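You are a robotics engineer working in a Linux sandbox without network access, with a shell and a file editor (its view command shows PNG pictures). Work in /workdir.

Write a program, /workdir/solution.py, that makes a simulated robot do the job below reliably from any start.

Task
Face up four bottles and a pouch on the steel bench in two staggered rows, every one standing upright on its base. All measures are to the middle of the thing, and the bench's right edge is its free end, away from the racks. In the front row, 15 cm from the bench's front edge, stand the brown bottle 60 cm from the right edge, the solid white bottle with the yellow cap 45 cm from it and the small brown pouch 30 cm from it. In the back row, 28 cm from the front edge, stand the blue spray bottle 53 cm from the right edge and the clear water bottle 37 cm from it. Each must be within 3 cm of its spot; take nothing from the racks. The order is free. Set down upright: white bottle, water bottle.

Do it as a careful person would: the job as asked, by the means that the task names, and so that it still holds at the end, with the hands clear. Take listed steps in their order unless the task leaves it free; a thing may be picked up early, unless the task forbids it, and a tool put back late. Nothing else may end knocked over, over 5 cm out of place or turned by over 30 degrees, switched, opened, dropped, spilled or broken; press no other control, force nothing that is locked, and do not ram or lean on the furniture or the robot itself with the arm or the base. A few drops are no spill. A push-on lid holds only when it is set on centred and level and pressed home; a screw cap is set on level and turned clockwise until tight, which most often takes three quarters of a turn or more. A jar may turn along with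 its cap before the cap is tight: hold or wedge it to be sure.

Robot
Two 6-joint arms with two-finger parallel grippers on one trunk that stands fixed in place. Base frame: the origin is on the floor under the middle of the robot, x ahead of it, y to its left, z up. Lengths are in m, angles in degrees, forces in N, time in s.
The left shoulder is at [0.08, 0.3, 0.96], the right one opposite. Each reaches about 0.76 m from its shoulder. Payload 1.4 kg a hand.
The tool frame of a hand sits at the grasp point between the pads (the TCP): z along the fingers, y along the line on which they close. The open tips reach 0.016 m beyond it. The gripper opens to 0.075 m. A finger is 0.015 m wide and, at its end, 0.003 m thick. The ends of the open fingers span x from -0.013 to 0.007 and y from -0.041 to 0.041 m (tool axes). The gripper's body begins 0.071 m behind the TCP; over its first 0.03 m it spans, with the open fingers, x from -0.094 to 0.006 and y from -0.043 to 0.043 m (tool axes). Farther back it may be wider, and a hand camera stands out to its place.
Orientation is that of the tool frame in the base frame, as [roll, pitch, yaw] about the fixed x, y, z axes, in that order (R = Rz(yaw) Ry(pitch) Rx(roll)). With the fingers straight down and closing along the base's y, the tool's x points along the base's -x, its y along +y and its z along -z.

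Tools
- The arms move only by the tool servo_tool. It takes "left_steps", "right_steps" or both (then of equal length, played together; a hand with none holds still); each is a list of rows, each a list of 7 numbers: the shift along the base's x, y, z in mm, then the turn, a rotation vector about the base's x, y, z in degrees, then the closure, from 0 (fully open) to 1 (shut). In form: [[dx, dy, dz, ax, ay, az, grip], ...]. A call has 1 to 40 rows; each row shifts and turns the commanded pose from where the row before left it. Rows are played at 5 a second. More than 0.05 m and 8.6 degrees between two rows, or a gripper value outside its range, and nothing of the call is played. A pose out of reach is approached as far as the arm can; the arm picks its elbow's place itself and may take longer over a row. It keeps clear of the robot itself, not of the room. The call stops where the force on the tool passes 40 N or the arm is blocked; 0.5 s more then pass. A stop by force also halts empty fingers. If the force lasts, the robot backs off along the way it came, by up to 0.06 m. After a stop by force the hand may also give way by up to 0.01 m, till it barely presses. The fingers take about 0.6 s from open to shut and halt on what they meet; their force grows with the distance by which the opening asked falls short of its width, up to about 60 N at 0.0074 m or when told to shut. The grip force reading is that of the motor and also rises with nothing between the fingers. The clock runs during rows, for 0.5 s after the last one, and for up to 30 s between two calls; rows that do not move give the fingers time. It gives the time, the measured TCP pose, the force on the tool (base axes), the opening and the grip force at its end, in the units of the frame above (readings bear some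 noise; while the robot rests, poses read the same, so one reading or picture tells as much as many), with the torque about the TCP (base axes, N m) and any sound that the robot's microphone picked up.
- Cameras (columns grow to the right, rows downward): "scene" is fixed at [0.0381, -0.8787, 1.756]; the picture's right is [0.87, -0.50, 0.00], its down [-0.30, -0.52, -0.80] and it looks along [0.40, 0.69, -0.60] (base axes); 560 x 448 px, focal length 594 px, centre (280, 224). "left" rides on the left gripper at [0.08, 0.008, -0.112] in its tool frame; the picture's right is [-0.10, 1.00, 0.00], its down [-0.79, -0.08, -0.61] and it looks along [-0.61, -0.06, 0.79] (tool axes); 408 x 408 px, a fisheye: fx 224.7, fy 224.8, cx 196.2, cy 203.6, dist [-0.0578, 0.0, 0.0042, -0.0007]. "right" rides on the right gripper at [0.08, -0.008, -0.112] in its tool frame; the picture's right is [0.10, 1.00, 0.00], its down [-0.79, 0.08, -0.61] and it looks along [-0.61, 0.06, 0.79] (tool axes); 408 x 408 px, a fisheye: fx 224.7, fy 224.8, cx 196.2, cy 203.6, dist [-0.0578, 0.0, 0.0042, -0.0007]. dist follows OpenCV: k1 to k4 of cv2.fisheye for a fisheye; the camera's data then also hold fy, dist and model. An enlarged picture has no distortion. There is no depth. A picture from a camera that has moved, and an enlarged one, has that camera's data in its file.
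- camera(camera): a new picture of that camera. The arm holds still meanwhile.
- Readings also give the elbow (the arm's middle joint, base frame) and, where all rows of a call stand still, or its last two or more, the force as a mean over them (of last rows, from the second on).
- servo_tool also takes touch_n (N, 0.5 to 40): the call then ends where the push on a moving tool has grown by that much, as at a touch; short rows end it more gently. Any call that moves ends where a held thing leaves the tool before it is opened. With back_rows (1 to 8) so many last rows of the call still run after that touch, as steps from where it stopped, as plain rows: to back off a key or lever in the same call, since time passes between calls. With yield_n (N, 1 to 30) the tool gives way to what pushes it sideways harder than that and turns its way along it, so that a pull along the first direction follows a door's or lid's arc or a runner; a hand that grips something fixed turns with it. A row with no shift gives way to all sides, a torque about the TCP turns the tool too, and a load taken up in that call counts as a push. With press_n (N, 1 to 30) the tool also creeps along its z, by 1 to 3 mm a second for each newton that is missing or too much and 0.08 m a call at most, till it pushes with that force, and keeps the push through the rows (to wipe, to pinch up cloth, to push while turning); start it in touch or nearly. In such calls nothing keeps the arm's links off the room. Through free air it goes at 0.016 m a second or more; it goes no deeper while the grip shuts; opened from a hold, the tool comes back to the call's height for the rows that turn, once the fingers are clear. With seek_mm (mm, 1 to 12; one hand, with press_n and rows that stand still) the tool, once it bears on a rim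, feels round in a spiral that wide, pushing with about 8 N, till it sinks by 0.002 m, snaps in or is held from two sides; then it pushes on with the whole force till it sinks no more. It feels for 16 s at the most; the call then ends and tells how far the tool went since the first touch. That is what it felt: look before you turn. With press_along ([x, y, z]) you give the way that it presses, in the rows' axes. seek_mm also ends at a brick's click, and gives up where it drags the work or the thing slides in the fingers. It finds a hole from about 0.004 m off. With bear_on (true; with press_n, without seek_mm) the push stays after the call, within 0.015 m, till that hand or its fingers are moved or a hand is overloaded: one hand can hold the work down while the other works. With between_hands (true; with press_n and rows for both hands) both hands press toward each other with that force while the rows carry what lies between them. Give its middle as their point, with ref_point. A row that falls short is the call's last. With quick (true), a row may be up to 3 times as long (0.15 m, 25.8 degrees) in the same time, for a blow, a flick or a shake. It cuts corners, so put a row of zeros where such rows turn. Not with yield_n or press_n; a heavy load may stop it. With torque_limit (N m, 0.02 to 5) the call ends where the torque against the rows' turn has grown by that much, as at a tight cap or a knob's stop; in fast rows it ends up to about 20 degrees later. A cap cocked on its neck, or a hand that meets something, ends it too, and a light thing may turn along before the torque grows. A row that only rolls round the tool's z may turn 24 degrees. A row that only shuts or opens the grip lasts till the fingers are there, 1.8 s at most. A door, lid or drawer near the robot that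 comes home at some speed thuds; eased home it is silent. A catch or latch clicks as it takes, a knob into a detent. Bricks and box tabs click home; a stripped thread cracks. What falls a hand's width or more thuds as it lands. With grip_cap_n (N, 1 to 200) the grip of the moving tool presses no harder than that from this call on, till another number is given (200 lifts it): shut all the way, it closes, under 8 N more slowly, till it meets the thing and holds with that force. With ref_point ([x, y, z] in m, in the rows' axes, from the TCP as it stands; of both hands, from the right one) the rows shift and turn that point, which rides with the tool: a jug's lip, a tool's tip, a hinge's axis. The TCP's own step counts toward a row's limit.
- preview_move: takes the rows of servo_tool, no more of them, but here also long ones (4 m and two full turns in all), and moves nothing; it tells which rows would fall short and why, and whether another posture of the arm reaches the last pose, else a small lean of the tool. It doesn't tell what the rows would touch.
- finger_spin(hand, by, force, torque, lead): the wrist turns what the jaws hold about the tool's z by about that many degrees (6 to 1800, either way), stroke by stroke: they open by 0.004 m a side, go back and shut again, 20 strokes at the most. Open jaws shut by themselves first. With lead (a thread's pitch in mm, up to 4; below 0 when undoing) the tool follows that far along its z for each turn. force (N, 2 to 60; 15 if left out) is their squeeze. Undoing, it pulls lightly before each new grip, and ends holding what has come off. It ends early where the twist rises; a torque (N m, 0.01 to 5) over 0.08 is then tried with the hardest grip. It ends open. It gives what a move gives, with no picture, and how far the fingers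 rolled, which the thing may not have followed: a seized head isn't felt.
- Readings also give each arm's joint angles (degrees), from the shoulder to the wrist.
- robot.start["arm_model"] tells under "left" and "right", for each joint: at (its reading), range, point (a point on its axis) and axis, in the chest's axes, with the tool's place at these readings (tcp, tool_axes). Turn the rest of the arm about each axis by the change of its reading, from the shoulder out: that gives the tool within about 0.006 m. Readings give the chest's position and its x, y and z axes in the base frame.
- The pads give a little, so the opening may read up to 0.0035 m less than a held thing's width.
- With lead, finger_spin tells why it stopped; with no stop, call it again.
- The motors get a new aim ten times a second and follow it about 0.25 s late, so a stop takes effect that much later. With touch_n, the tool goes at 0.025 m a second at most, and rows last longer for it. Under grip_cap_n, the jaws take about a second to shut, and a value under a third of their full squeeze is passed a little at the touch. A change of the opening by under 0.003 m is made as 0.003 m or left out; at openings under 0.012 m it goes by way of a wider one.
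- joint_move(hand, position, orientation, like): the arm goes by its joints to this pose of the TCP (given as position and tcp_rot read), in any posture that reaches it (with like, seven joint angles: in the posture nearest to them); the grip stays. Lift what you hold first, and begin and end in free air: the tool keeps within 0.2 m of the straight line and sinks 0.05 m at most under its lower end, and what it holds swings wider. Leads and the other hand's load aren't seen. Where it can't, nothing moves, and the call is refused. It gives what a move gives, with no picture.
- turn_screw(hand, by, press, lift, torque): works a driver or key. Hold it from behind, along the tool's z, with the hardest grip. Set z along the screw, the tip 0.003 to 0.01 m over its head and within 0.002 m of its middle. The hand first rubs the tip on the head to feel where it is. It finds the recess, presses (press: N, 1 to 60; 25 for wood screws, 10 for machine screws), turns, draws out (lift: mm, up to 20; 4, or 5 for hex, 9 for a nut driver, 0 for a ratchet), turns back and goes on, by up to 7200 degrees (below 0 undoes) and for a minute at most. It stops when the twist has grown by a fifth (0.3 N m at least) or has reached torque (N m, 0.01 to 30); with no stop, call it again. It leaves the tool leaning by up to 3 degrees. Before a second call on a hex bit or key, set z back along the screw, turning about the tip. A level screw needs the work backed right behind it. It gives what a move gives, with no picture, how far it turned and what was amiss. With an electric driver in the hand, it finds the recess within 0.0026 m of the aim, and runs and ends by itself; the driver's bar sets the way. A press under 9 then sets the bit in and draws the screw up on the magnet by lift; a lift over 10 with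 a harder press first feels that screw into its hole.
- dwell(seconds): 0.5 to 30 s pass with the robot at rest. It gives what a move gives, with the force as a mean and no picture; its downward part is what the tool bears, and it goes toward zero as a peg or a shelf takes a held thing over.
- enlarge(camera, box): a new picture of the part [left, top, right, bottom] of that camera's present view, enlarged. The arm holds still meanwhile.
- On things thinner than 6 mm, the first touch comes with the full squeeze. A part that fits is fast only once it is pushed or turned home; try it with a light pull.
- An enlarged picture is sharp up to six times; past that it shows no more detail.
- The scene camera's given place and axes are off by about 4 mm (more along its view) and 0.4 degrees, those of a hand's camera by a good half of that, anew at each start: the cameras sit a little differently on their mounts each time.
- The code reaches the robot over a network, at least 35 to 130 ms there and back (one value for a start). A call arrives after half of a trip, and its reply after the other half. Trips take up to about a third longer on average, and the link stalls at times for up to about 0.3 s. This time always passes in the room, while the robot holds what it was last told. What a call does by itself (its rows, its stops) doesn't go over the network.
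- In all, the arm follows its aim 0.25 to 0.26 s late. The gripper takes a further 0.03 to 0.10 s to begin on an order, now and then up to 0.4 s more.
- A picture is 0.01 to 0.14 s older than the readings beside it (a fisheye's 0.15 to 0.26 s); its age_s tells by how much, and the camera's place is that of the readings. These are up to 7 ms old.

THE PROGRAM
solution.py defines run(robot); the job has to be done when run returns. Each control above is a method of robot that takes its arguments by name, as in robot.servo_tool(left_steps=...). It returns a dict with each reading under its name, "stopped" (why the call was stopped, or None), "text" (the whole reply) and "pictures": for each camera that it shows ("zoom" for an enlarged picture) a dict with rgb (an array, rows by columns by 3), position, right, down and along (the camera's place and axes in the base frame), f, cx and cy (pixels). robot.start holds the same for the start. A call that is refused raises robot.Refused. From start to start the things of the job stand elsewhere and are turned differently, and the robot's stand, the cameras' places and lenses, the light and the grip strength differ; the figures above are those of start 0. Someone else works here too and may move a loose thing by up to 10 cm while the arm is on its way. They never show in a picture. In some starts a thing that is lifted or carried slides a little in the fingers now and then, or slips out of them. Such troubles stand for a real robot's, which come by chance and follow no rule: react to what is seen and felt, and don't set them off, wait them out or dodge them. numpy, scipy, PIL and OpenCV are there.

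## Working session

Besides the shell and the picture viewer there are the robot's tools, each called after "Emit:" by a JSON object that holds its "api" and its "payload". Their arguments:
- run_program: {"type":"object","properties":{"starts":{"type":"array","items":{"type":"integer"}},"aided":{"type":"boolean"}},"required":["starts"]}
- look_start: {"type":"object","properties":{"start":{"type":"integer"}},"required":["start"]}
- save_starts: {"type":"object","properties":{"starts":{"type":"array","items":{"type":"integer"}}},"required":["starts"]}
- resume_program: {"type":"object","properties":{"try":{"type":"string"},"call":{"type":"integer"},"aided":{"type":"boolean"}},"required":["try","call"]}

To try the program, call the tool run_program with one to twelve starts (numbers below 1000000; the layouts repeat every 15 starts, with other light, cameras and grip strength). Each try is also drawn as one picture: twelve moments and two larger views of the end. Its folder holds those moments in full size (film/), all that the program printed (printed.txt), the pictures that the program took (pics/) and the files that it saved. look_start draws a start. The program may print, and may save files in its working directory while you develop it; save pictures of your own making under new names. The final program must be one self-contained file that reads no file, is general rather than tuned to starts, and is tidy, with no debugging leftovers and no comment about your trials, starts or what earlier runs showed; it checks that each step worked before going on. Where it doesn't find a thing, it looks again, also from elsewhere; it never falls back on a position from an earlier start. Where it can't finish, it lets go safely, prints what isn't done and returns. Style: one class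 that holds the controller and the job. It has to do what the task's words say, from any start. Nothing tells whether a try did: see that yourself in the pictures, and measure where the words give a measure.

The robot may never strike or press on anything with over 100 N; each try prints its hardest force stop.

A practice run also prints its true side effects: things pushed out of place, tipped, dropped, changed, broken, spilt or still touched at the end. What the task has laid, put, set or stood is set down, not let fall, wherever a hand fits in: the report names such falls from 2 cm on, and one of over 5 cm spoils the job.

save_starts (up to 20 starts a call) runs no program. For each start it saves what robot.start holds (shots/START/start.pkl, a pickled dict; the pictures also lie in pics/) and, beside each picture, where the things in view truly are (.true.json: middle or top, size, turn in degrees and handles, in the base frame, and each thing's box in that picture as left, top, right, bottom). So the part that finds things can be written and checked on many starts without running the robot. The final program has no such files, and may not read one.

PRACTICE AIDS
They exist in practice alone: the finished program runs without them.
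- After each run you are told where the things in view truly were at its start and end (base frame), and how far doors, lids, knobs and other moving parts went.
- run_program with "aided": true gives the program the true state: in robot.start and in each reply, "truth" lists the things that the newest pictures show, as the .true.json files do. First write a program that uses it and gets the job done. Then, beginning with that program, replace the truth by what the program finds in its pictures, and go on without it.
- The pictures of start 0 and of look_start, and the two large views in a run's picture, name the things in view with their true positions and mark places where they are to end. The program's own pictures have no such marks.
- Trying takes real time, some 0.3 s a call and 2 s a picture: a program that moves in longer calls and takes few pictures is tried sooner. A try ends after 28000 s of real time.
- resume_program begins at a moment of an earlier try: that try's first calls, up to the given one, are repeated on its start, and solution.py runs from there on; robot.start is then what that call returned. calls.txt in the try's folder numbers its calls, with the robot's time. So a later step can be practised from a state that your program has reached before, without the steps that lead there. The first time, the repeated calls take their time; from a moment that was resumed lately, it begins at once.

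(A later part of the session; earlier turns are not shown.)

```bash
cd /workdir; ls -ld --time-style=full-iso runs/*/solution.py runs/*/printed.txt runs/*/film| awk '{print $7,$9}'; grep -h -E "^pic|MOVED" runs/007*/printed.txt; grep -H MOVED runs/*/printed.txt
```

```text
03:34:02.370870352 runs/003_start0/film
03:33:56.258870627 runs/003_start0/printed.txt
03:33:46.554171597 runs/003_start0/solution.py
03:35:36.854866109 runs/004_start0/film
03:35:29.758866428 runs/004_start0/printed.txt
03:35:05.312020029 runs/004_start0/solution.py
03:38:49.334857465 runs/005_start5/film
03:38:41.162857832 runs/005_start5/printed.txt
03:37:42.266860477 runs/005_start5/solution.py
03:57:30.790807102 runs/006_start0/film
03:55:18.374813048 runs/006_start0/printed.txt
03:42:18.026655675 runs/006_start0/solution.py
04:01:40.186795901 runs/007_start1/film
04:01:33.314796210 runs/007_start1/printed.txt
04:01:02.458804635 runs/007_start1/solution.py
04:02:04.054794830 runs/007_start10/film
04:01:56.714795159 runs/007_start10/printed.txt
04:01:32.960096759 runs/007_start10/solution.py
04:02:01.598794940 runs/007_start11/film
04:01:54.382795264 runs/007_start11/printed.txt
04:01:28.125279514 runs/007_start11/solution.py
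04:01:22.338796703 runs/007_start12/film
04:00:57.870797802 runs/007_start12/printed.txt
04:00:23.794843769 runs/007_start12/solution.py
04:02:02.518794899 runs/007_start13/film
04:01:56.362795175 runs/007_start13/printed.txt
04:01:33.852308883 runs/007_start13/solution.py
04:01:00.750797672 runs/007_start2/film
04:00:52.278798053 runs/007_start2/printed.txt
04:00:25.415311640 runs/007_start2/solution.py
04:01:00.826797669 runs/007_start3/film
04:00:52.374798049 runs/007_start3/printed.txt
04:00:24.022150937 runs/007_start3/solution.py
04:00:57.722797808 runs/007_start4/film
04:00:49.434798181 runs/007_start4/printed.txt
04:00:21.583477540 runs/007_start4/solution.py
04:02:01.870794928 runs/007_start6/film
04:01:55.222795226 runs/007_start6/printed.txt
04:01:34.861275027 runs/007_start6/solution.py
04:01:31.530796290 runs/007_start7/film
04:01:24.250796617 runs/007_start7/printed.txt
04:01:01.266029136 runs/007_start7/solution.py
04:01:29.402796386 runs/007_start8/film
04:01:21.434796744 runs/007_start8/printed.txt
04:00:56.130449822 runs/007_start8/solution.py
04:01:54.222795271 runs/007_start9/film
04:01:32.142796263 runs/007_start9/printed.txt
04:01:00.598797679 runs/007_start9/solution.py
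pic scene 1.0 real 3
pic left 2.3 real 5
pic right 1.0 real 6
pic left 1.0 real 10
pic right 0.8 real 11
MOVED 9.7 {'name': 'small wool wash pouch', 'centre': [0.51, -0.326, 1.006], 'corners': [[0.587, -0.318, 1.098], [0.471, -0.302, 0.948], [0.446, -0.334, 0.907], [0.583, -0.328, 1.087]], 'top_z': 1.119} {'name': 'small wool wash pouch', 'centre': [0.499, -0.333, 1.007], 'size': [0.113, 0.062, 0.215], 'yaw': 0.0, 'tilt': 0, 'foot_top_z': [0.9, 1.115]}
pic left 1.5 real 16
pic right 1.3 real 17
MOVED 11.2 {'name': 'small wool wash pouch', 'centre': [0.496, -0.331, 1.006], 'corners': [[0.557, -0.337, 1.098], [0.558, -0.331, 1.112], [0.446, -0.317, 1.113], [0.456, -0.352, 0.93]], 'top_z': 1.114} {'name': 'small wool wash pouch', 'centre': [0.506, -0.326, 1.006], 'corners': [[0.579, -0.318, 1.101], [0.47, -0.302, 0.947], [0.446, -0.334, 0.905], [0.526, -0.359, 0.944]], 'top_z': 1.117}
pic left 1.3 real 22
pic right 1.2 real 29
pic scene 0.7 real 29
pic scene 0.8 real 3
pic left 2.0 real 5
pic right 1.2 real 7
pic left 0.9 real 10
pic right 0.8 real 11
pic left 0.8 real 14
pic right 1.2 real 15
pic left 0.8 real 17
pic right 1.3 real 22
pic scene 0.6 real 22
pic scene 0.8 real 4
pic left 1.8 real 6
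pic right 0.9 real 6
pic left 0.8 real 9
pic right 0.9 real 10
pic left 1.4 real 15
pic right 1.1 real 16
pic left 1.0 real 20
pic right 1.0 real 24
pic scene 0.6 real 25
pic scene 0.8 real 4
pic left 3.8 real 8
pic right 0.9 real 9
pic left 0.9 real 12
pic right 0.9 real 13
pic left 1.2 real 18
pic right 1.2 real 19
pic left 1.2 real 21
MOVED 17.2 {'name': 'fabric whitener bottle', 'centre': [0.71, -0.154, 1.0], 'size': [0.068, 0.068, 0.197], 'yaw': -89.0, 'tilt': 3, 'foot_top_z': [0.899, 1.101]} {'name': 'fabric whitener bottle', 'centre': [0.705, -0.156, 0.998], 'size': [0.068, 0.068, 0.197], 'yaw': -90.0, 'tilt': 0, 'foot_top_z': [0.9, 1.097]}
MOVED 17.2 {'name': 'yellow cap', 'centre': [0.715, -0.152, 1.091], 'size': [0.03, 0.03, 0.022], 'yaw': -89.0, 'tilt': 3, 'foot_top_z': [1.079, 1.103]} {'name': 'yellow cap', 'centre': [0.705, -0.156, 1.089], 'size': [0.03, 0.03, 0.022], 'yaw': -90.0, 'tilt': 0, 'foot_top_z': [1.078, 1.1]}
pic right 1.3 real 32
pic scene 0.6 real 33
pic scene 0.7 real 3
pic left 1.7 real 5
pic right 1.1 real 6
pic left 0.9 real 9
pic right 0.6 real 10
pic left 1.0 real 14
pic right 0.9 real 15
pic left 0.8 real 16
pic right 1.3 real 21
pic scene 0.7 real 21
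pic scene 0.9 real 4
pic left 2.1 real 6
pic right 1.0 real 7
pic left 1.0 real 10
pic right 0.7 real 11
pic left 1.2 real 16
pic right 1.3 real 18
pic left 1.1 real 20
pic right 1.5 real 25
pic scene 0.6 real 26
pic scene 0.8 real 4
pic left 2.8 real 7
pic right 1.3 real 8
pic left 1.1 real 12
pic right 1.1 real 13
pic left 1.3 real 18
pic right 1.3 real 19
pic left 1.2 real 21
pic right 1.5 real 26
pic scene 0.8 real 27
pic scene 0.9 real 4
pic left 2.9 real 7
pic right 1.3 real 8
pic left 1.0 real 11
pic right 0.7 real 12
pic left 0.9 real 17
pic right 0.9 real 18
pic left 1.2 real 20
pic right 1.2 real 25
pic scene 0.5 real 25
pic scene 0.7 real 2
pic left 1.5 real 4
pic right 1.2 real 5
pic left 0.8 real 8
pic right 0.8 real 9
pic left 0.8 real 12
pic right 0.8 real 13
pic left 0.8 real 15
pic right 1.2 real 19
pic scene 0.6 real 19
pic scene 0.9 real 3
pic left 2.1 real 5
pic right 1.1 real 6
pic left 0.8 real 9
pic right 1.0 real 10
pic left 1.0 real 14
pic right 0.7 real 15
pic left 1.0 real 17
pic right 1.2 real 21
pic scene 0.8 real 22
pic scene 0.8 real 3
pic left 1.8 real 5
pic right 1.0 real 6
pic left 1.1 real 9
pic right 0.9 real 10
pic left 1.1 real 15
pic right 1.4 real 16
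pic left 0.9 real 18
pic right 1.6 real 23
pic scene 0.7 real 24
pic scene 0.9 real 4
pic left 2.0 real 6
pic right 1.1 real 7
pic left 0.8 real 10
pic right 0.6 real 11
pic left 2.1 real 17
pic right 1.6 real 19
pic left 1.1 real 23
MOVED 16.9 {'name': 'fabric whitener bottle', 'centre': [0.715, -0.184, 1.001], 'size': [0.068, 0.068, 0.197], 'yaw': -89.0, 'tilt': 6, 'foot_top_z': [0.899, 1.103]} {'name': 'fabric whitener bottle', 'centre': [0.705, -0.186, 0.998], 'size': [0.068, 0.068, 0.197], 'yaw': -90.0, 'tilt': 0, 'foot_top_z': [0.9, 1.097]}
MOVED 16.9 {'name': 'yellow cap', 'centre': [0.724, -0.182, 1.091], 'size': [0.03, 0.03, 0.022], 'yaw': -89.0, 'tilt': 6, 'foot_top_z': [1.079, 1.104]} {'name': 'yellow cap', 'centre': [0.705, -0.186, 1.089], 'size': [0.03, 0.03, 0.022], 'yaw': -90.0, 'tilt': 0, 'foot_top_z': [1.078, 1.1]}
pic right 1.0 real 30
pic scene 0.7 real 30
runs/007_start1/printed.txt:MOVED 9.7 {'name': 'small wool wash pouch', 'centre': [0.51, -0.326, 1.006], 'corners': [[0.587, -0.318, 1.098], [0.471, -0.302, 0.948], [0.446, -0.334, 0.907], [0.583, -0.328, 1.087]], 'top_z': 1.119} {'name': 'small wool wash pouch', 'centre': [0.499, -0.333, 1.007], 'size': [0.113, 0.062, 0.215], 'yaw': 0.0, 'tilt': 0, 'foot_top_z': [0.9, 1.115]}
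runs/007_start1/printed.txt:MOVED 11.2 {'name': 'small wool wash pouch', 'centre': [0.496, -0.331, 1.006], 'corners': [[0.557, -0.337, 1.098], [0.558, -0.331, 1.112], [0.446, -0.317, 1.113], [0.456, -0.352, 0.93]], 'top_z': 1.114} {'name': 'small wool wash pouch', 'centre': [0.506, -0.326, 1.006], 'corners': [[0.579, -0.318, 1.101], [0.47, -0.302, 0.947], [0.446, -0.334, 0.905], [0.526, -0.359, 0.944]], 'top_z': 1.117}
runs/007_start12/printed.txt:MOVED 17.2 {'name': 'fabric whitener bottle', 'centre': [0.71, -0.154, 1.0], 'size': [0.068, 0.068, 0.197], 'yaw': -89.0, 'tilt': 3, 'foot_top_z': [0.899, 1.101]} {'name': 'fabric whitener bottle', 'centre': [0.705, -0.156, 0.998], 'size': [0.068, 0.068, 0.197], 'yaw': -90.0, 'tilt': 0, 'foot_top_z': [0.9, 1.097]}
runs/007_start12/printed.txt:MOVED 17.2 {'name': 'yellow cap', 'centre': [0.715, -0.152, 1.091], 'size': [0.03, 0.03, 0.022], 'yaw': -89.0, 'tilt': 3, 'foot_top_z': [1.079, 1.103]} {'name': 'yellow cap', 'centre': [0.705, -0.156, 1.089], 'size': [0.03, 0.03, 0.022], 'yaw': -90.0, 'tilt': 0, 'foot_top_z': [1.078, 1.1]}
runs/007_start9/printed.txt:MOVED 16.9 {'name': 'fabric whitener bottle', 'centre': [0.715, -0.184, 1.001], 'size': [0.068, 0.068, 0.197], 'yaw': -89.0, 'tilt': 6, 'foot_top_z': [0.899, 1.103]} {'name': 'fabric whitener bottle', 'centre': [0.705, -0.186, 0.998], 'size': [0.068, 0.068, 0.197], 'yaw': -90.0, 'tilt': 0, 'foot_top_z': [0.9, 1.097]}
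runs/007_start9/printed.txt:MOVED 16.9 {'name': 'yellow cap', 'centre': [0.724, -0.182, 1.091], 'size': [0.03, 0.03, 0.022], 'yaw': -89.0, 'tilt': 6, 'foot_top_z': [1.079, 1.104]} {'name': 'yellow cap', 'centre': [0.705, -0.186, 1.089], 'size': [0.03, 0.03, 0.022], 'yaw': -90.0, 'tilt': 0, 'foot_top_z': [1.078, 1.1]}
```

```bash
cd /workdir && ls && cat base.py && cat e4.py && cat kin.py
```

```text
base.py
e1.py
e2.py
e3.py
e4.py
kin.py
mont.py
park.py
pics
rect.py
runs
shots
solution.py
start0
tab.py
import numpy as np, cv2, pickle
from scipy.spatial.transform import Rotation as Rot
np.set_printoptions(precision=4,suppress=True,linewidth=200)
def hand_rot(yaw,pitch,roll=0):
    return Rot.from_euler('ZYZ',[yaw,90+pitch,roll],degrees=True).as_matrix()
def ik(hand,P,R):
    s=1 if hand=='left' else -1
    W=P-0.1663*R[:,2]-0.044*R[:,0]-np.array([0.06,0.3*s,0.96])
    a=np.arctan2(W[1],W[0]);er=np.array([np.cos(a),np.sin(a),0]);n=np.array([-np.sin(a),np.cos(a),0])
    z=R[:,2];side=np.arcsin(z@n);pe=np.arctan2(z@er,z[2])
    r=W@er-0.02-0.074*np.sin(pe);h=W[2]-0.074*np.cos(pe)
    L1,L2=0.264,np.hypot(.245,.06);D=np.hypot(r,h)
    if D>L1+L2: return None,D
    el=np.arccos((D*D-L1*L1-L2*L2)/(2*L1*L2))
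    q2=np.arctan2(r,h)-np.arctan2(L2*np.sin(el),L1+L2*np.cos(el))
    q4=el+np.arctan2(.06,.245);q5=pe-q2-q4
    x0=np.cos(pe)*er-np.sin(pe)*np.array([0,0,1]);y0=np.cross(z,x0)
    q7=np.arctan2(R[:,0]@y0,R[:,0]@x0)
    return np.degrees([-s*a,q2,0,q4,q5,np.pi/2+s*side,-s*q7]),D
class B:
    def __init__(s,robot):
        s.r=robot;s.last=robot.start;s.n=0;s.log=[]
        s.cmd={h:s.pose(h) for h in('left','right')};s.grip={'left':0.,'right':0.}
    def pose(s,h):
        return np.array(s.last[h+'_position']),Rot.from_euler('xyz',s.last[h+'_tcp_rot'],degrees=True).as_matrix()
    def rows(s,h,P,R,step,ang,n=None):
        P0,R0=s.cmd[h];d=P-P0;rv=np.degrees(Rot.from_matrix(R@R0.T).as_rotvec())
        if n is None: return max(1,int(np.ceil(max(np.linalg.norm(d)/step,np.linalg.norm(rv)/ang))))
        return [[*(d*1000/n),*(rv/n),s.grip[h]] for _ in range(n)]
    def go(s,step=.03,ang=6,rest=1,kw={},**T):
        n=max(s.rows(h,*T[h],step,ang) for h in T)
        a={h+'_steps':[list(map(float,r)) for r in s.rows(h,*T[h],step,ang,n)+[[0]*6+[s.grip[h]]]*rest] for h in T}
        s.last=o=s.r.servo_tool(**a,**kw)
        for h in T:
            s.cmd[h]=(np.array(T[h][0]),T[h][1]);P,R=s.pose(h)
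            print(h,'t',o['clock'],'to',T[h][0],'err',(P-T[h][0])*1000,np.degrees(Rot.from_matrix(R@T[h][1].T).as_rotvec()),'F',o[h+'_force'],'gap',o[h+'_finger_gap'],o[h+'_grip_force'],'q',o[h+'_joint angles'],o['stopped'],list(o.get('pictures',{})))
        return o
    def keep(s,tag,o):
        s.log.append((tag,o));pickle.dump(s.log,open('log.pkl','wb'));return o
def proj(p,X):
    d=np.asarray(X)-p['position'];x,y,z=d@p['right'],d@p['down'],d@p['along']
    if p.get('model')=='fisheye':
        r=np.hypot(x,y)+1e-12;t=np.arctan2(r,z);k=p['dist'];t=t*(1+k[0]*t**2+k[1]*t**4+k[2]*t**6+k[3]*t**8)
        return np.stack([p['cx']+p['f']*t*x/r,p['cy']+p['fy']*t*y/r],-1)
    return np.stack([p['cx']+p['f']*x/z,p['cy']+p['f']*y/z],-1)
def run(robot):
    import time
    t0=time.time()
    b=B(robot);A=np.array
    TR={t['name']:t for t in robot.start['truth']}
    def T(n): return A([t for k,t in TR.items() if n in k][0]['centre'])
    def pic(tag,c):
        t1=time.time();o=robot.camera(camera=c);o['pose']={k:b.pose(k) for k in('left','right')};o['read']={k:v for k,v in b.last.items() if k not in('pictures','truth')};b.keep(tag,o)
        for t in o['truth']:
            if t['name'] in TR and 'centre' in t and np.linalg.norm(A(t['centre'])-TR[t['name']]['centre'])>.005: print('MOVED',o['read']['clock'],t,TR[t['name']])
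            TR[t['name']]=t
        print('pic',c,round(time.time()-t1,1),'real',round(time.time()-t0))
    def go(rest=0,**k): b.go(step=.045,ang=8,rest=rest,**k)
    def pre(n,z,yaw,pitch,back,x=None,zz=None):
        c=T(n);c[2]=z;c=c-back*A([np.cos(np.radians(yaw)),np.sin(np.radians(yaw)),0])
        if x: c[0]=x
        if zz: c[2]=zz
        return c,hand_rot(yaw,pitch)
    if b.cmd['left'][0][2]<.95: go(left=(A([.27,.3,1.0]),hand_rot(0,85)),right=(A([.27,-.3,1.0]),hand_rot(0,85)))
    go(1,left=(A([.25,.3,1.1]),hand_rot(0,33)),right=(A([.25,-.3,1.1]),hand_rot(0,33)))
    pic('park','scene');pic('park','left');pic('park','right')
    go(left=pre('spray bottle',1.125,0,20,.1,x=.4),right=pre('pouch',1.10,0,35,.10,x=.33))
    go(1,left=pre('spray bottle',1.125,0,20,.1),right=pre('pouch',1.10,0,35,.10))
    pic('spray','left');pic('pouch','right')
    go(left=pre('pine',1.085,-15,12,.08,x=.5,zz=1.12),right=pre('water',1.115,40,18,.2,x=.36,zz=1.16))
    go(1,left=pre('pine',1.085,-15,12,.07),right=pre('water',1.115,40,18,.07))
    pic('brown','left');pic('water','right')
    go(left=pre('pine',1.085,-15,12,.03),right=pre('water',1.115,40,18,.15,zz=1.25))
    pic('brown near','left')
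    go(left=pre('pine',1.085,-15,25,.2,zz=1.15),right=pre('whitener',1.095,22,15,.16,zz=1.25))
    go(1,left=(A([.25,.3,1.1]),hand_rot(0,33)),right=pre('whitener',1.095,22,10,.07))
    pic('white','right');pic('end','scene')
import numpy as np, pickle
from scipy.spatial.transform import Rotation as Rot
d=pickle.load(open('shots/0/start.pkl','rb'))
def fk(m,q,frames=False):
    R=np.eye(3);t=np.zeros(3);pts=[]
    for i in range(7):
        p=np.array(m['point'][i]);a=np.array(m['axis'][i])
        pts.append(R@p+t+[0,0,.96])
        if np.linalg.norm(a)<.5: continue
        r=Rot.from_rotvec(a/np.linalg.norm(a)*np.radians(q[i]-m['at'][i])).as_matrix()
        t=t+R@(p-r@p);R=R@r
    P=R@np.array(m['tcp'])+t+[0,0,.96];A=R@np.array(m['tool_axes']).T
    return (P,A,pts) if frames else (P,A)
if __name__=='__main__':
    np.set_printoptions(precision=4,suppress=True)
    for h in('left','right'):
        m=d['arm_model'][h]
        print(Rot.from_euler('xyz',d[h+'_tcp_rot'],degrees=True).as_matrix())
        for q in ([0,0,0,0,0,90,0],[0,0,0,90,0,90,0],[10,0,0,90,0,90,0],[0,0,0,90,0,100,0],[0,0,0,90,0,90,10]):
            P,A,pts=fk(m,q,True);print(h,q,P,'\n',A,'\n',np.array(pts))
```

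```bash
cd /workdir && ls runs && cat mont.py && cat rect.py && cat runs/006_start0/printed.txt | head -100
```

```text
002_start1
003_start0
004_start0
005_start5
006_start0
007_start1
007_start10
007_start11
007_start12
007_start13
007_start2
007_start3
007_start4
007_start6
007_start7
007_start8
007_start9
import sys
from PIL import Image,ImageDraw
def mont(files,out,cols=3,scale=1):
    ims=[Image.open(f).convert('RGB') for f in files]
    ims=[i.resize((int(i.width*scale),int(i.height*scale)),Image.LANCZOS) for i in ims]
    w=max(i.width for i in ims);h=max(i.height for i in ims);rows=-(-len(ims)//cols)
    W=Image.new('RGB',(w*cols,h*rows))
    for k,i in enumerate(ims):
        ImageDraw.Draw(i).text((2,2),'/'.join(files[k].split('/')[-3::2]),fill=(255,255,0))
        W.paste(i,((k%cols)*w,(k//cols)*h))
    W.save(out)
if __name__=='__main__': mont(sys.argv[4:],sys.argv[1],int(sys.argv[2]),float(sys.argv[3]))
from base import *
def rectify(p,O,ex,ey,xr,yr,s=3000):
    xs=np.arange(xr[0],xr[1],1/s);ys=np.arange(yr[1],yr[0],-1/s)
    X=O+xs[None,:,None]*ex+ys[:,None,None]*ey
    uv=proj(p,X).astype(np.float32)-.5
    im=cv2.remap(p['rgb'][...,::-1].copy(),uv[...,0],uv[...,1],cv2.INTER_CUBIC)
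    im=(255*(im/255.)**.7).astype(np.uint8);g=im.copy()
    for v in np.arange(np.ceil(xr[0]*100),xr[1]*100):
        c=int((v/100-xr[0])*s);cv2.line(g,(c,0),(c,len(ys)),(0,0,255) if v%5==0 else (0,255,0),1)
        if v%2==0: cv2.putText(im,str(int(v)),(c+2,12),0,.4,(0,0,255));cv2.putText(g,str(int(v)),(c+2,12),0,.4,(0,0,255))
    for v in np.arange(np.ceil(yr[0]*100),yr[1]*100):
        c=int((yr[1]-v/100)*s);cv2.line(g,(0,c),(len(xs),c),(0,0,255) if v%5==0 else (0,255,0),1)
        if v%2==0: cv2.putText(im,str(int(v)),(2,c-2),0,.4,(0,0,255));cv2.putText(g,str(int(v)),(2,c-2),0,.4,(0,0,255))
    return cv2.addWeighted(im,.7,g,.3,0)
left t 1.8 to [0.29 0.3  1.03] err [-1.7 -0.5 -4.2] [0.0972 0.8002 0.2167] F [-0.6, 0.3, -2.5] gap 0.075 0.0 q [0.1, -7.4, 0.0, 100.2, 78.1, 90.1, 0.3] None []
right t 1.8 to [ 0.29 -0.3   1.03] err [ 0.   1.8 -3.8] [-0.0004  0.5     0.1   ] F [0.8, -0.1, -1.1] gap 0.075 0.0 q [0.4, -7.3, 0.0, 99.9, 77.9, 90.1, 0.3] None []
left t 4.4 to [0.3  0.3  1.12] err [-1.2 -0.5  0.5] [-0.0507  0.4     0.0136] F [0.0, 0.2, 2.3] gap 0.075 0.2 q [0.2, -43.8, 0.0, 116.7, 47.5, 90.2, 0.1] None []
right t 4.4 to [ 0.3  -0.3   1.12] err [-0.6  0.3  0.9] [ 0.   0.3 -0. ] F [0.7, -0.4, 2.6] gap 0.075 0.1 q [0.2, -43.8, 0.0, 116.7, 47.4, 90.1, 0.1] None []
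===== pine
   TRUE pine [0.705, 0.12, 0.992] -90.0 0
left t 6.7 to [0.33   0.1381 1.2   ] err [-2.6    -0.4173 -3.4   ] [0.1029 0.3866 0.2   ] F [-0.5, 1.7, -1.8] gap 0.075 0.0 q [46.3, -34.8, 0.0, 113.1, 23.8, 121.0, 6.3] None []
left t 9.5 to [0.5974 0.1381 1.142 ] err [-4.1852  0.6827 -2.6   ] [-0.114   0.3385  0.4172] F [-5.1, 0.7, -2.0] gap 0.075 0.2 q [17.6, 12.4, 0.0, 89.6, -1.7, 92.9, 0.7] None []
left t 11.1 to [0.6374 0.1381 1.082 ] err [-3.5852 -2.3173  3.4   ] [-0.3154 -0.1272  0.3238] F [-1.2, -0.1, 0.0] gap 0.075 0.1 q [16.4, 21.8, 0.0, 90.1, -12.1, 91.6, 0.6] None []
left t 13.2 to [0.705 0.12  1.082] err [-3.2 -1.5  4.8] [-0.5376 -0.7943  0.3276] F [-7.0, 1.8, -1.6] gap 0.075 0.1 q [16.1, 38.6, 0.0, 64.7, -4.2, 91.4, 0.5] None []
left t 15.7 to [0.705 0.12  1.082] err [-2.5 -0.1  5.3] [-0.5509 -0.4835  0.2357] F [-3.6, 2.0, -0.1] gap 0.0285 60.0 q [15.9, 38.8, 0.0, 64.0, -3.4, 91.0, 0.6] None []
   TRUE pine [0.705, 0.12, 0.993] -90.0 0
left t 17.6 to [0.705 0.12  1.094] err [-1.3 -0.7 -6.1] [-0.2599  0.5793  0.0351] F [-5.2, 1.3, -1.2] gap 0.0285 60.2 q [15.9, 39.7, 0.0, 61.5, -0.7, 90.9, 0.6] None []
   TRUE pine [0.705, 0.119, 0.993] -89.0 1
left t 19.4 to [0.705 0.12  1.106] err [ -1.8  -0.9 -17.2] [ 0.1788  2.1204 -0.0669] F [-5.6, 2.1, -3.0] gap 0.0285 59.7 q [15.9, 40.4, 0.0, 58.6, 3.2, 90.7, 0.5] None []
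   TRUE pine [0.703, 0.12, 0.993] -89.0 2
left t 21.1 to [0.705 0.12  1.118] err [ -3.2  -0.1 -28.1] [ 0.7804  4.0326 -0.0743] F [-8.1, 1.3, -6.1] gap 0.0285 60.2 q [15.8, 41.3, 0.0, 54.9, 7.9, 90.7, 0.5] None []
   TRUE pine [0.698, 0.121, 0.994] -89.0 4
left t 24.2 to [0.56  0.13  1.118] err [  1.3   0.  -29.4] [ 1.5964  4.2129 -0.6695] F [5.9, -2.1, -0.7] gap 0.0285 60.2 q [27.7, 11.9, 0.0, 97.6, -3.0, 121.3, 6.8] None []
   TRUE pine [0.56, 0.137, 0.994] -69.0 4
left t 26.8 to [0.47  0.2   1.118] err [ -4.4  -2.5 -30.2] [ 1.6461  5.3141 -0.4826] F [3.6, -2.9, -1.7] gap 0.0285 60.2 q [24.5, -13.0, 0.0, 121.7, -1.4, 118.4, 6.3] None []
   TRUE pine [0.461, 0.201, 0.995] -69.0 5
left t 30.6 to [0.47  0.4   1.118] err [ -9.2  -7.  -30.3] [-2.4478  5.1835 -0.3237] F [-3.3, -2.0, -4.1] gap 0.0285 59.7 q [-18.3, -16.9, 0.0, 124.8, -2.1, 76.4, -1.7] None []
   TRUE pine [0.457, 0.386, 0.995] -69.0 5
left t 32.6 to [0.47  0.4   1.102] err [ -6.3  -4.5 -15.3] [-1.6598  3.4027 -0.1804] F [-0.6, -1.6, 0.2] gap 0.0285 60.5 q [-18.5, -16.8, 0.0, 126.6, -5.9, 76.4, -1.9] None []
   TRUE pine [0.462, 0.39, 0.994] -69.0 3
left t 34.2 to [0.47  0.4   1.094] err [-4.9 -3.5 -7.9] [-1.0823  2.1843 -0.3216] F [-0.8, -1.2, 1.2] gap 0.0285 59.9 q [-18.6, -16.7, 0.0, 127.9, -8.6, 76.3, -2.1] None []
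   TRUE pine [0.466, 0.392, 0.993] -69.0 2
left t 35.8 to [0.47  0.4   1.088] err [-3.9 -3.2 -2.7] [-0.6548  1.2361 -0.3519] F [0.1, -0.3, 2.2] gap 0.0285 60.3 q [-18.6, -16.7, 0.0, 128.9, -10.6, 76.2, -2.2] None []
   TRUE pine [0.469, 0.393, 0.993] -69.0 1
left t 37.4 to [0.47  0.4   1.082] err [-2.8 -2.9  3.3] [-0.4043  0.1592 -0.3659] F [-0.9, -1.0, 3.2] gap 0.0285 59.4 q [-18.7, -16.7, 0.0, 129.9, -12.6, 76.1, -2.2] None []
   TRUE pine [0.47, 0.394, 0.993] -69.0 1
left t 38.8 to [0.47  0.4   1.077] err [-2.1 -3.1  7.9] [-0.1671 -0.7191 -0.4802] F [-1.2, -2.0, 5.0] gap 0.0285 60.5 q [-18.7, -16.7, 0.0, 130.9, -14.6, 76.0, -2.1] None []
   TRUE pine [0.471, 0.394, 0.993] -69.0 1
left t 40.2 to [0.47  0.4   1.072] err [-1.6 -3.1 12.6] [-0.0228 -1.5084 -0.4871] F [-2.5, -0.6, 4.6] gap 0.0285 60.3 q [-18.6, -16.7, 0.0, 131.6, -16.1, 76.0, -2.0] None []
   TRUE pine [0.472, 0.394, 0.993] -70.0 1
left t 41.8 to [0.47  0.4   1.082] err [-1.6 -3.1  3. ] [-0.1244 -1.1168 -0.4811] F [-3.6, -2.1, 0.2] gap 0.0285 60.1 q [-18.6, -16.6, 0.0, 131.1, -15.2, 76.0, -2.0] None []
   TRUE pine [0.471, 0.394, 0.993] -70.0 1
left t 44.2 to [0.47  0.4   1.082] err [-1.7 -3.1  3.4] [-0.1551 -1.1201 -0.4783] F [-0.2, 0.3, -0.8] gap 0.0744 0.0 q [-18.6, -16.7, 0.0, 131.1, -15.2, 76.0, -2.0] None []
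   TRUE pine [0.472, 0.393, 0.992] -70.0 0
left t 45.8 to [0.4102 0.3948 1.102 ] err [2.1717 1.4293 2.6   ] [-0.0285 -0.6052  0.1071] F [3.4, 0.3, 1.0] gap 0.0744 0.1 q [-22.8, -30.1, 0.0, 134.0, -4.0, 72.6, -2.9] None []
left t 47.5 to [0.3704 0.3913 1.202 ] err [ 1.6195  1.3156 -4.6   ] [-0.466   0.3513  0.1379] F [1.3, -0.3, -2.3] gap 0.0744 0.0 q [-26.8, -33.6, 0.0, 112.8, 22.0, 68.6, -3.7] None []
left t 49.1 to [0.3 0.3 1.2] err [-1.1 -1.5 -2.4] [ 0.0492 -0.5    -0.0132] F [0.2, 2.8, -2.0] gap 0.0744 0.0 q [0.8, -34.3, 0.0, 93.7, 60.1, 90.7, 0.3] None []
   TRUE pine [0.472, 0.393, 0.992] -70.0 0
===== spray bottle
   TRUE spray bottle [0.665, 0.28, 1.02] 0.0 0
left t 50.4 to [0.33 0.28 1.2 ] err [-1.7  0.4 -0.6] [ 0.2533  0.3978 -0.24  ] F [0.8, 1.9, 3.2] gap 0.0744 0.2 q [9.0, -38.9, 0.0, 105.7, 41.8, 98.4, 2.5] None []
left t 52.8 to [0.558 0.28  1.185] err [-4.6 -0.1 -2.6] [-0.0319  0.6     0.0051] F [-4.5, -0.4, -3.0] gap 0.0744 0.1 q [3.3, 4.4, 0.0, 81.5, 22.8, 93.3, 1.1] None []
left t 54.4 to [0.598 0.28  1.125] err [-4.9  0.   5.8] [-0.0608 -0.2002  0.2097] F [0.0, -1.5, 2.1] gap 0.0744 0.1 q [3.0, 10.3, 0.0, 87.5, 10.0, 92.9, 1.0] None []
left t 56.5 to [0.668 0.28  1.125] err [-2.3 -1.   4. ] [-0.119  -0.6005  0.1189] F [-6.7, 0.0, -3.6] gap 0.0744 0.1 q [2.6, 27.7, 0.0, 64.7, 15.0, 92.5, 0.9] None []
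left t 59.0 to [0.668 0.28  1.125] err [-1.8  0.   3.8] [ 0.0309 -0.6     0.1953] F [-3.0, -0.3, -0.7] gap 0.0229 60.0 q [2.6, 27.8, 0.0, 64.7, 15.0, 92.7, 0.8] None []
   TRUE spray bottle [0.666, 0.28, 1.02] 0.0 0
left t 60.9 to [0.668 0.28  1.137] err [ 0.  -0.3 -7.1] [0.0935 0.3    0.2851] F [-6.3, -0.7, -4.3] gap 0.0229 60.3 q [2.6, 29.1, 0.0, 61.7, 17.5, 92.7, 0.8] None []
   TRUE spray bottle [0.666, 0.28, 1.021] 0.0 1
left t 62.7 to [0.668 0.28  1.149] err [ -3.    0.1 -17.3] [0.1701 2.2995 0.1724] F [-7.1, 0.8, -5.6] gap 0.0229 59.7 q [2.6, 30.1, 0.0, 58.0, 22.2, 92.7, 0.8] None []
   TRUE spray bottle [0.659, 0.28, 1.023] 0.0 3
left t 64.5 to [0.668 0.28  1.161] err [ -3.6   0.2 -27.8] [0.2562 4.2991 0.2575] F [-7.7, 0.5, -7.5] gap 0.0229 60.3 q [2.5, 32.1, 0.0, 52.9, 27.3, 92.7, 0.8] None []
   TRUE spray bottle [0.655, 0.28, 1.024] 0.0 5
left t 67.4 to [0.643 0.155 1.161] err [ -0.5   6.9 -27.9] [2.0354 3.7825 0.7252] F [2.6, -0.5, -1.8] gap 0.0229 59.8 q [16.4, 30.8, 0.0, 55.0, 26.6, 101.9, 3.0] None []
   TRUE spray bottle [0.635, 0.17, 1.024] -4.0 5
left t 69.4 to [0.643 0.155 1.145] err [ -3.2   7.8 -13.4] [1.6868 2.7236 0.7672] F [4.5, -0.1, 3.1] gap 0.0229 60.2 q [16.4, 28.7, 0.0, 59.6, 23.0, 101.9, 3.0] None []
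   TRUE spray bottle [0.634, 0.17, 1.023] -4.0 4
left t 71.0 to [0.643 0.155 1.137] err [-1.1  6.9 -6.4] [1.2483 1.3726 0.8199] F [4.4, -0.5, 3.3] gap 0.0229 59.5 q [16.4, 28.0, 0.0, 62.0, 20.0, 101.9, 3.1] None []
   TRUE spray bottle [0.638, 0.169, 1.022] -4.0 3
left t 72.5 to [0.643 0.155 1.131] err [-1.8  6.9 -1.1] [0.9811 0.6005 0.7526] F [3.9, -1.6, 4.8] gap 0.0229 60.4 q [16.4, 27.1, 0.0, 64.3, 17.6, 101.9, 3.1] None []
   TRUE spray bottle [0.639, 0.168, 1.022] -4.0 2
left t 74.1 to [0.643 0.155 1.125] err [-2.9  7.1  4.3] [0.8549 0.1127 0.7664] F [3.5, -1.1, 4.9] gap 0.0229 59.5 q [16.4, 26.5, 0.0, 65.7, 16.4, 101.9, 3.1] None []
   TRUE spray bottle [0.639, 0.168, 1.021] -4.0 2
left t 75.5 to [0.643 0.155 1.12 ] err [-1.3  6.1  9. ] [ 0.4768 -0.7486  0.8153] F [4.2, 0.1, 5.4] gap 0.0229 59.5 q [16.5, 26.2, 0.0, 67.0, 14.5, 101.9, 3.2] None []
   TRUE spray bottle [0.642, 0.167, 1.021] -4.0 1
left t 76.9 to [0.643 0.155 1.115] err [-2.5  6.5 13.8] [ 0.404  -1.143   0.8218] F [3.2, 0.4, 5.3] gap 0.0229 60.0 q [16.5, 25.5, 0.0, 68.5, 13.2, 101.9, 3.2] None []
   TRUE spray bottle [0.642, 0.167, 1.021] -4.0 1
left t 78.5 to [0.643 0.155 1.125] err [-1.7  6.5  4.1] [ 0.4548 -0.9474  0.8163] F [-6.3, 2.4, -3.4] gap 0.0229 59.6 q [16.5, 25.9, 0.0, 67.6, 14.0, 101.9, 3.2] None []
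   TRUE spray bottle [0.642, 0.167, 1.021] -4.0 1
left t 81.2 to [0.643 0.155 1.125] err [-1.6  7.5  4.4] [ 0.5732 -0.9598  0.9977] F [0.6, 0.1, -0.5] gap 0.075 0.1 q [16.4, 25.9, 0.0, 67.6, 14.0, 102.1, 3.1] None []
   TRUE spray bottle [0.643, 0.169, 1.02] -4.0 0
left t 82.7 to [0.5832 0.1602 1.145 ] err [ 3.1717  2.1707 -1.3   ] [ 0.0831 -0.1079 -0.0146] F [5.3, -0.7, 1.8] gap 0.075 0.0 q [18.1, 13.9, 0.0, 79.9, 14.6, 102.4, 4.0] None []
left t 84.5 to [0.5434 0.1637 1.245 ] err [-2.6805  1.5844  7.    ] [-0.2704 -1.0813 -0.0724] F [-3.1, 2.5, -3.6] gap 0.075 0.2 q [19.9, 13.4, 0.0, 54.6, 39.5, 104.1, 4.6] None []
left t 87.2 to [0.3 0.3 1.2] err [2.  0.3 2.1] [-0.195  -0.601   0.2525] F [1.6, -1.9, 2.0] gap 0.075 0.1 q [-0.1, -33.3, 0.0, 92.3, 60.4, 90.1, 0.2] None []
   TRUE spray bottle [0.643, 0.169, 1.02] -4.0 0
===== whitener
   TRUE whitener [0.705, -0.02, 0.998] -90.0 0
right t 90.0 to [ 0.33   -0.0462  1.2   ] err [ 0.6    -2.2775 -3.3   ] [-0.1634  0.3654  0.001 ] F [0.7, -2.2, -2.2] gap 0.075 0.0 q [57.2, -23.4, 0.0, 109.8, 13.8, 124.8, 5.8] None []
right t 92.8 to [ 0.6001 -0.0462  1.152 ] err [-4.8971  1.2225  4.    ] [ 0.5228 -0.5498 -0.1195] F [-6.1, -1.7, -2.7] gap 0.075 0.1 q [26.7, 19.8, 0.0, 79.0, -1.4, 94.8, 0.9] None []
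right t 94.4 to [ 0.6401 -0.0462  1.092 ] err [-3.4971 -0.7775  3.6   ] [ 0.2682 -0.0039 -0.1173] F [-3.4, -1.6, -1.2] gap 0.075 0.0 q [24.3, 28.6, 0.0, 79.7, -10.4, 92.4, 0.6] None []
right t 96.5 to [ 0.705 -0.02   1.092] err [-2.2  1.6  5.3] [ 0.5897 -0.7385 -0.219 ] F [-8.2, -4.1, -2.7] gap 0.075 0.1 q [24.2, 49.1, 0.0, 46.0, 2.1, 92.2, 0.6] None []
right t 99.0 to [ 0.705 -0.02   1.092] err [-0.9  2.1  7. ] [ 0.3594 -0.8256 -0.1017] F [-5.6, -2.7, -0.5] gap 0.0282 59.6 q [24.2, 49.7, 0.0, 44.7, 2.8, 92.3, 0.3] None []
   TRUE whitener [0.705, -0.02, 0.999] -89.0 0
right t 100.9 to [ 0.705 -0.02   1.104] err [-1.7  1.8 -3.9] [-0.1387  0.2675 -0.198 ] F [-7.4, -3.9, -2.5] gap 0.0282 59.5 q [24.2, 50.6, 0.0, 41.5, 6.3, 92.3, 0.3] None []
   TRUE whitener [0.703, -0.021, 0.999] -89.0 1
right t 102.7 to [ 0.705 -0.02   1.116] err [ -2.3   1.6 -14.7] [-0.7202  1.6503 -0.0964] F [-8.6, -2.8, -4.4] gap 0.0282 59.6 q [24.2, 52.2, 0.0, 36.9, 10.7, 92.2, 0.3] None []
   TRUE whitener [0.7, -0.023, 1.0] -89.0 3
right t 104.5 to [ 0.705 -0.02   1.128] err [ -1.9   1.6 -25.2] [-1.3654  3.1149  0.0069] F [-11.7, -4.8, -6.4] gap 0.0282 60.1 q [24.1, 55.3, 0.0, 29.2, 16.9, 92.1, 0.3] None []
   TRUE whitener [0.696, -0.024, 1.0] -90.0 4
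right t 108.6 to [0.51  0.075 1.128] err [  5.   -6.3 -27.3] [-3.4498  2.621  -1.0792] F [5.0, 3.4, -0.8] gap 0.0282 59.3 q [42.8, 20.3, 0.0, 86.5, -4.5, 103.8, 1.2] None []
   TRUE whitener [0.516, 0.054, 1.001] -84.0 6
right t 110.7 to [0.51  0.075 1.112] err [  4.5  -5.9 -12.2] [-2.1534  1.3426 -1.0149] F [4.2, 1.7, 0.7] gap 0.0282 59.1 q [42.9, 19.8, 0.0, 89.0, -8.2, 103.9, 1.3] None []
   TRUE whitener [0.517, 0.056, 1.0] -84.0 4
right t 112.3 to [0.51  0.075 1.104] err [ 4.7 -5.4 -4.7] [-1.2897  0.4862 -1.1381] F [4.0, 2.3, 1.7] gap 0.0282 59.2 q [42.9, 19.6, 0.0, 90.5, -10.8, 103.9, 1.4] None []
   TRUE whitener [0.519, 0.058, 1.0] -83.0 3
```

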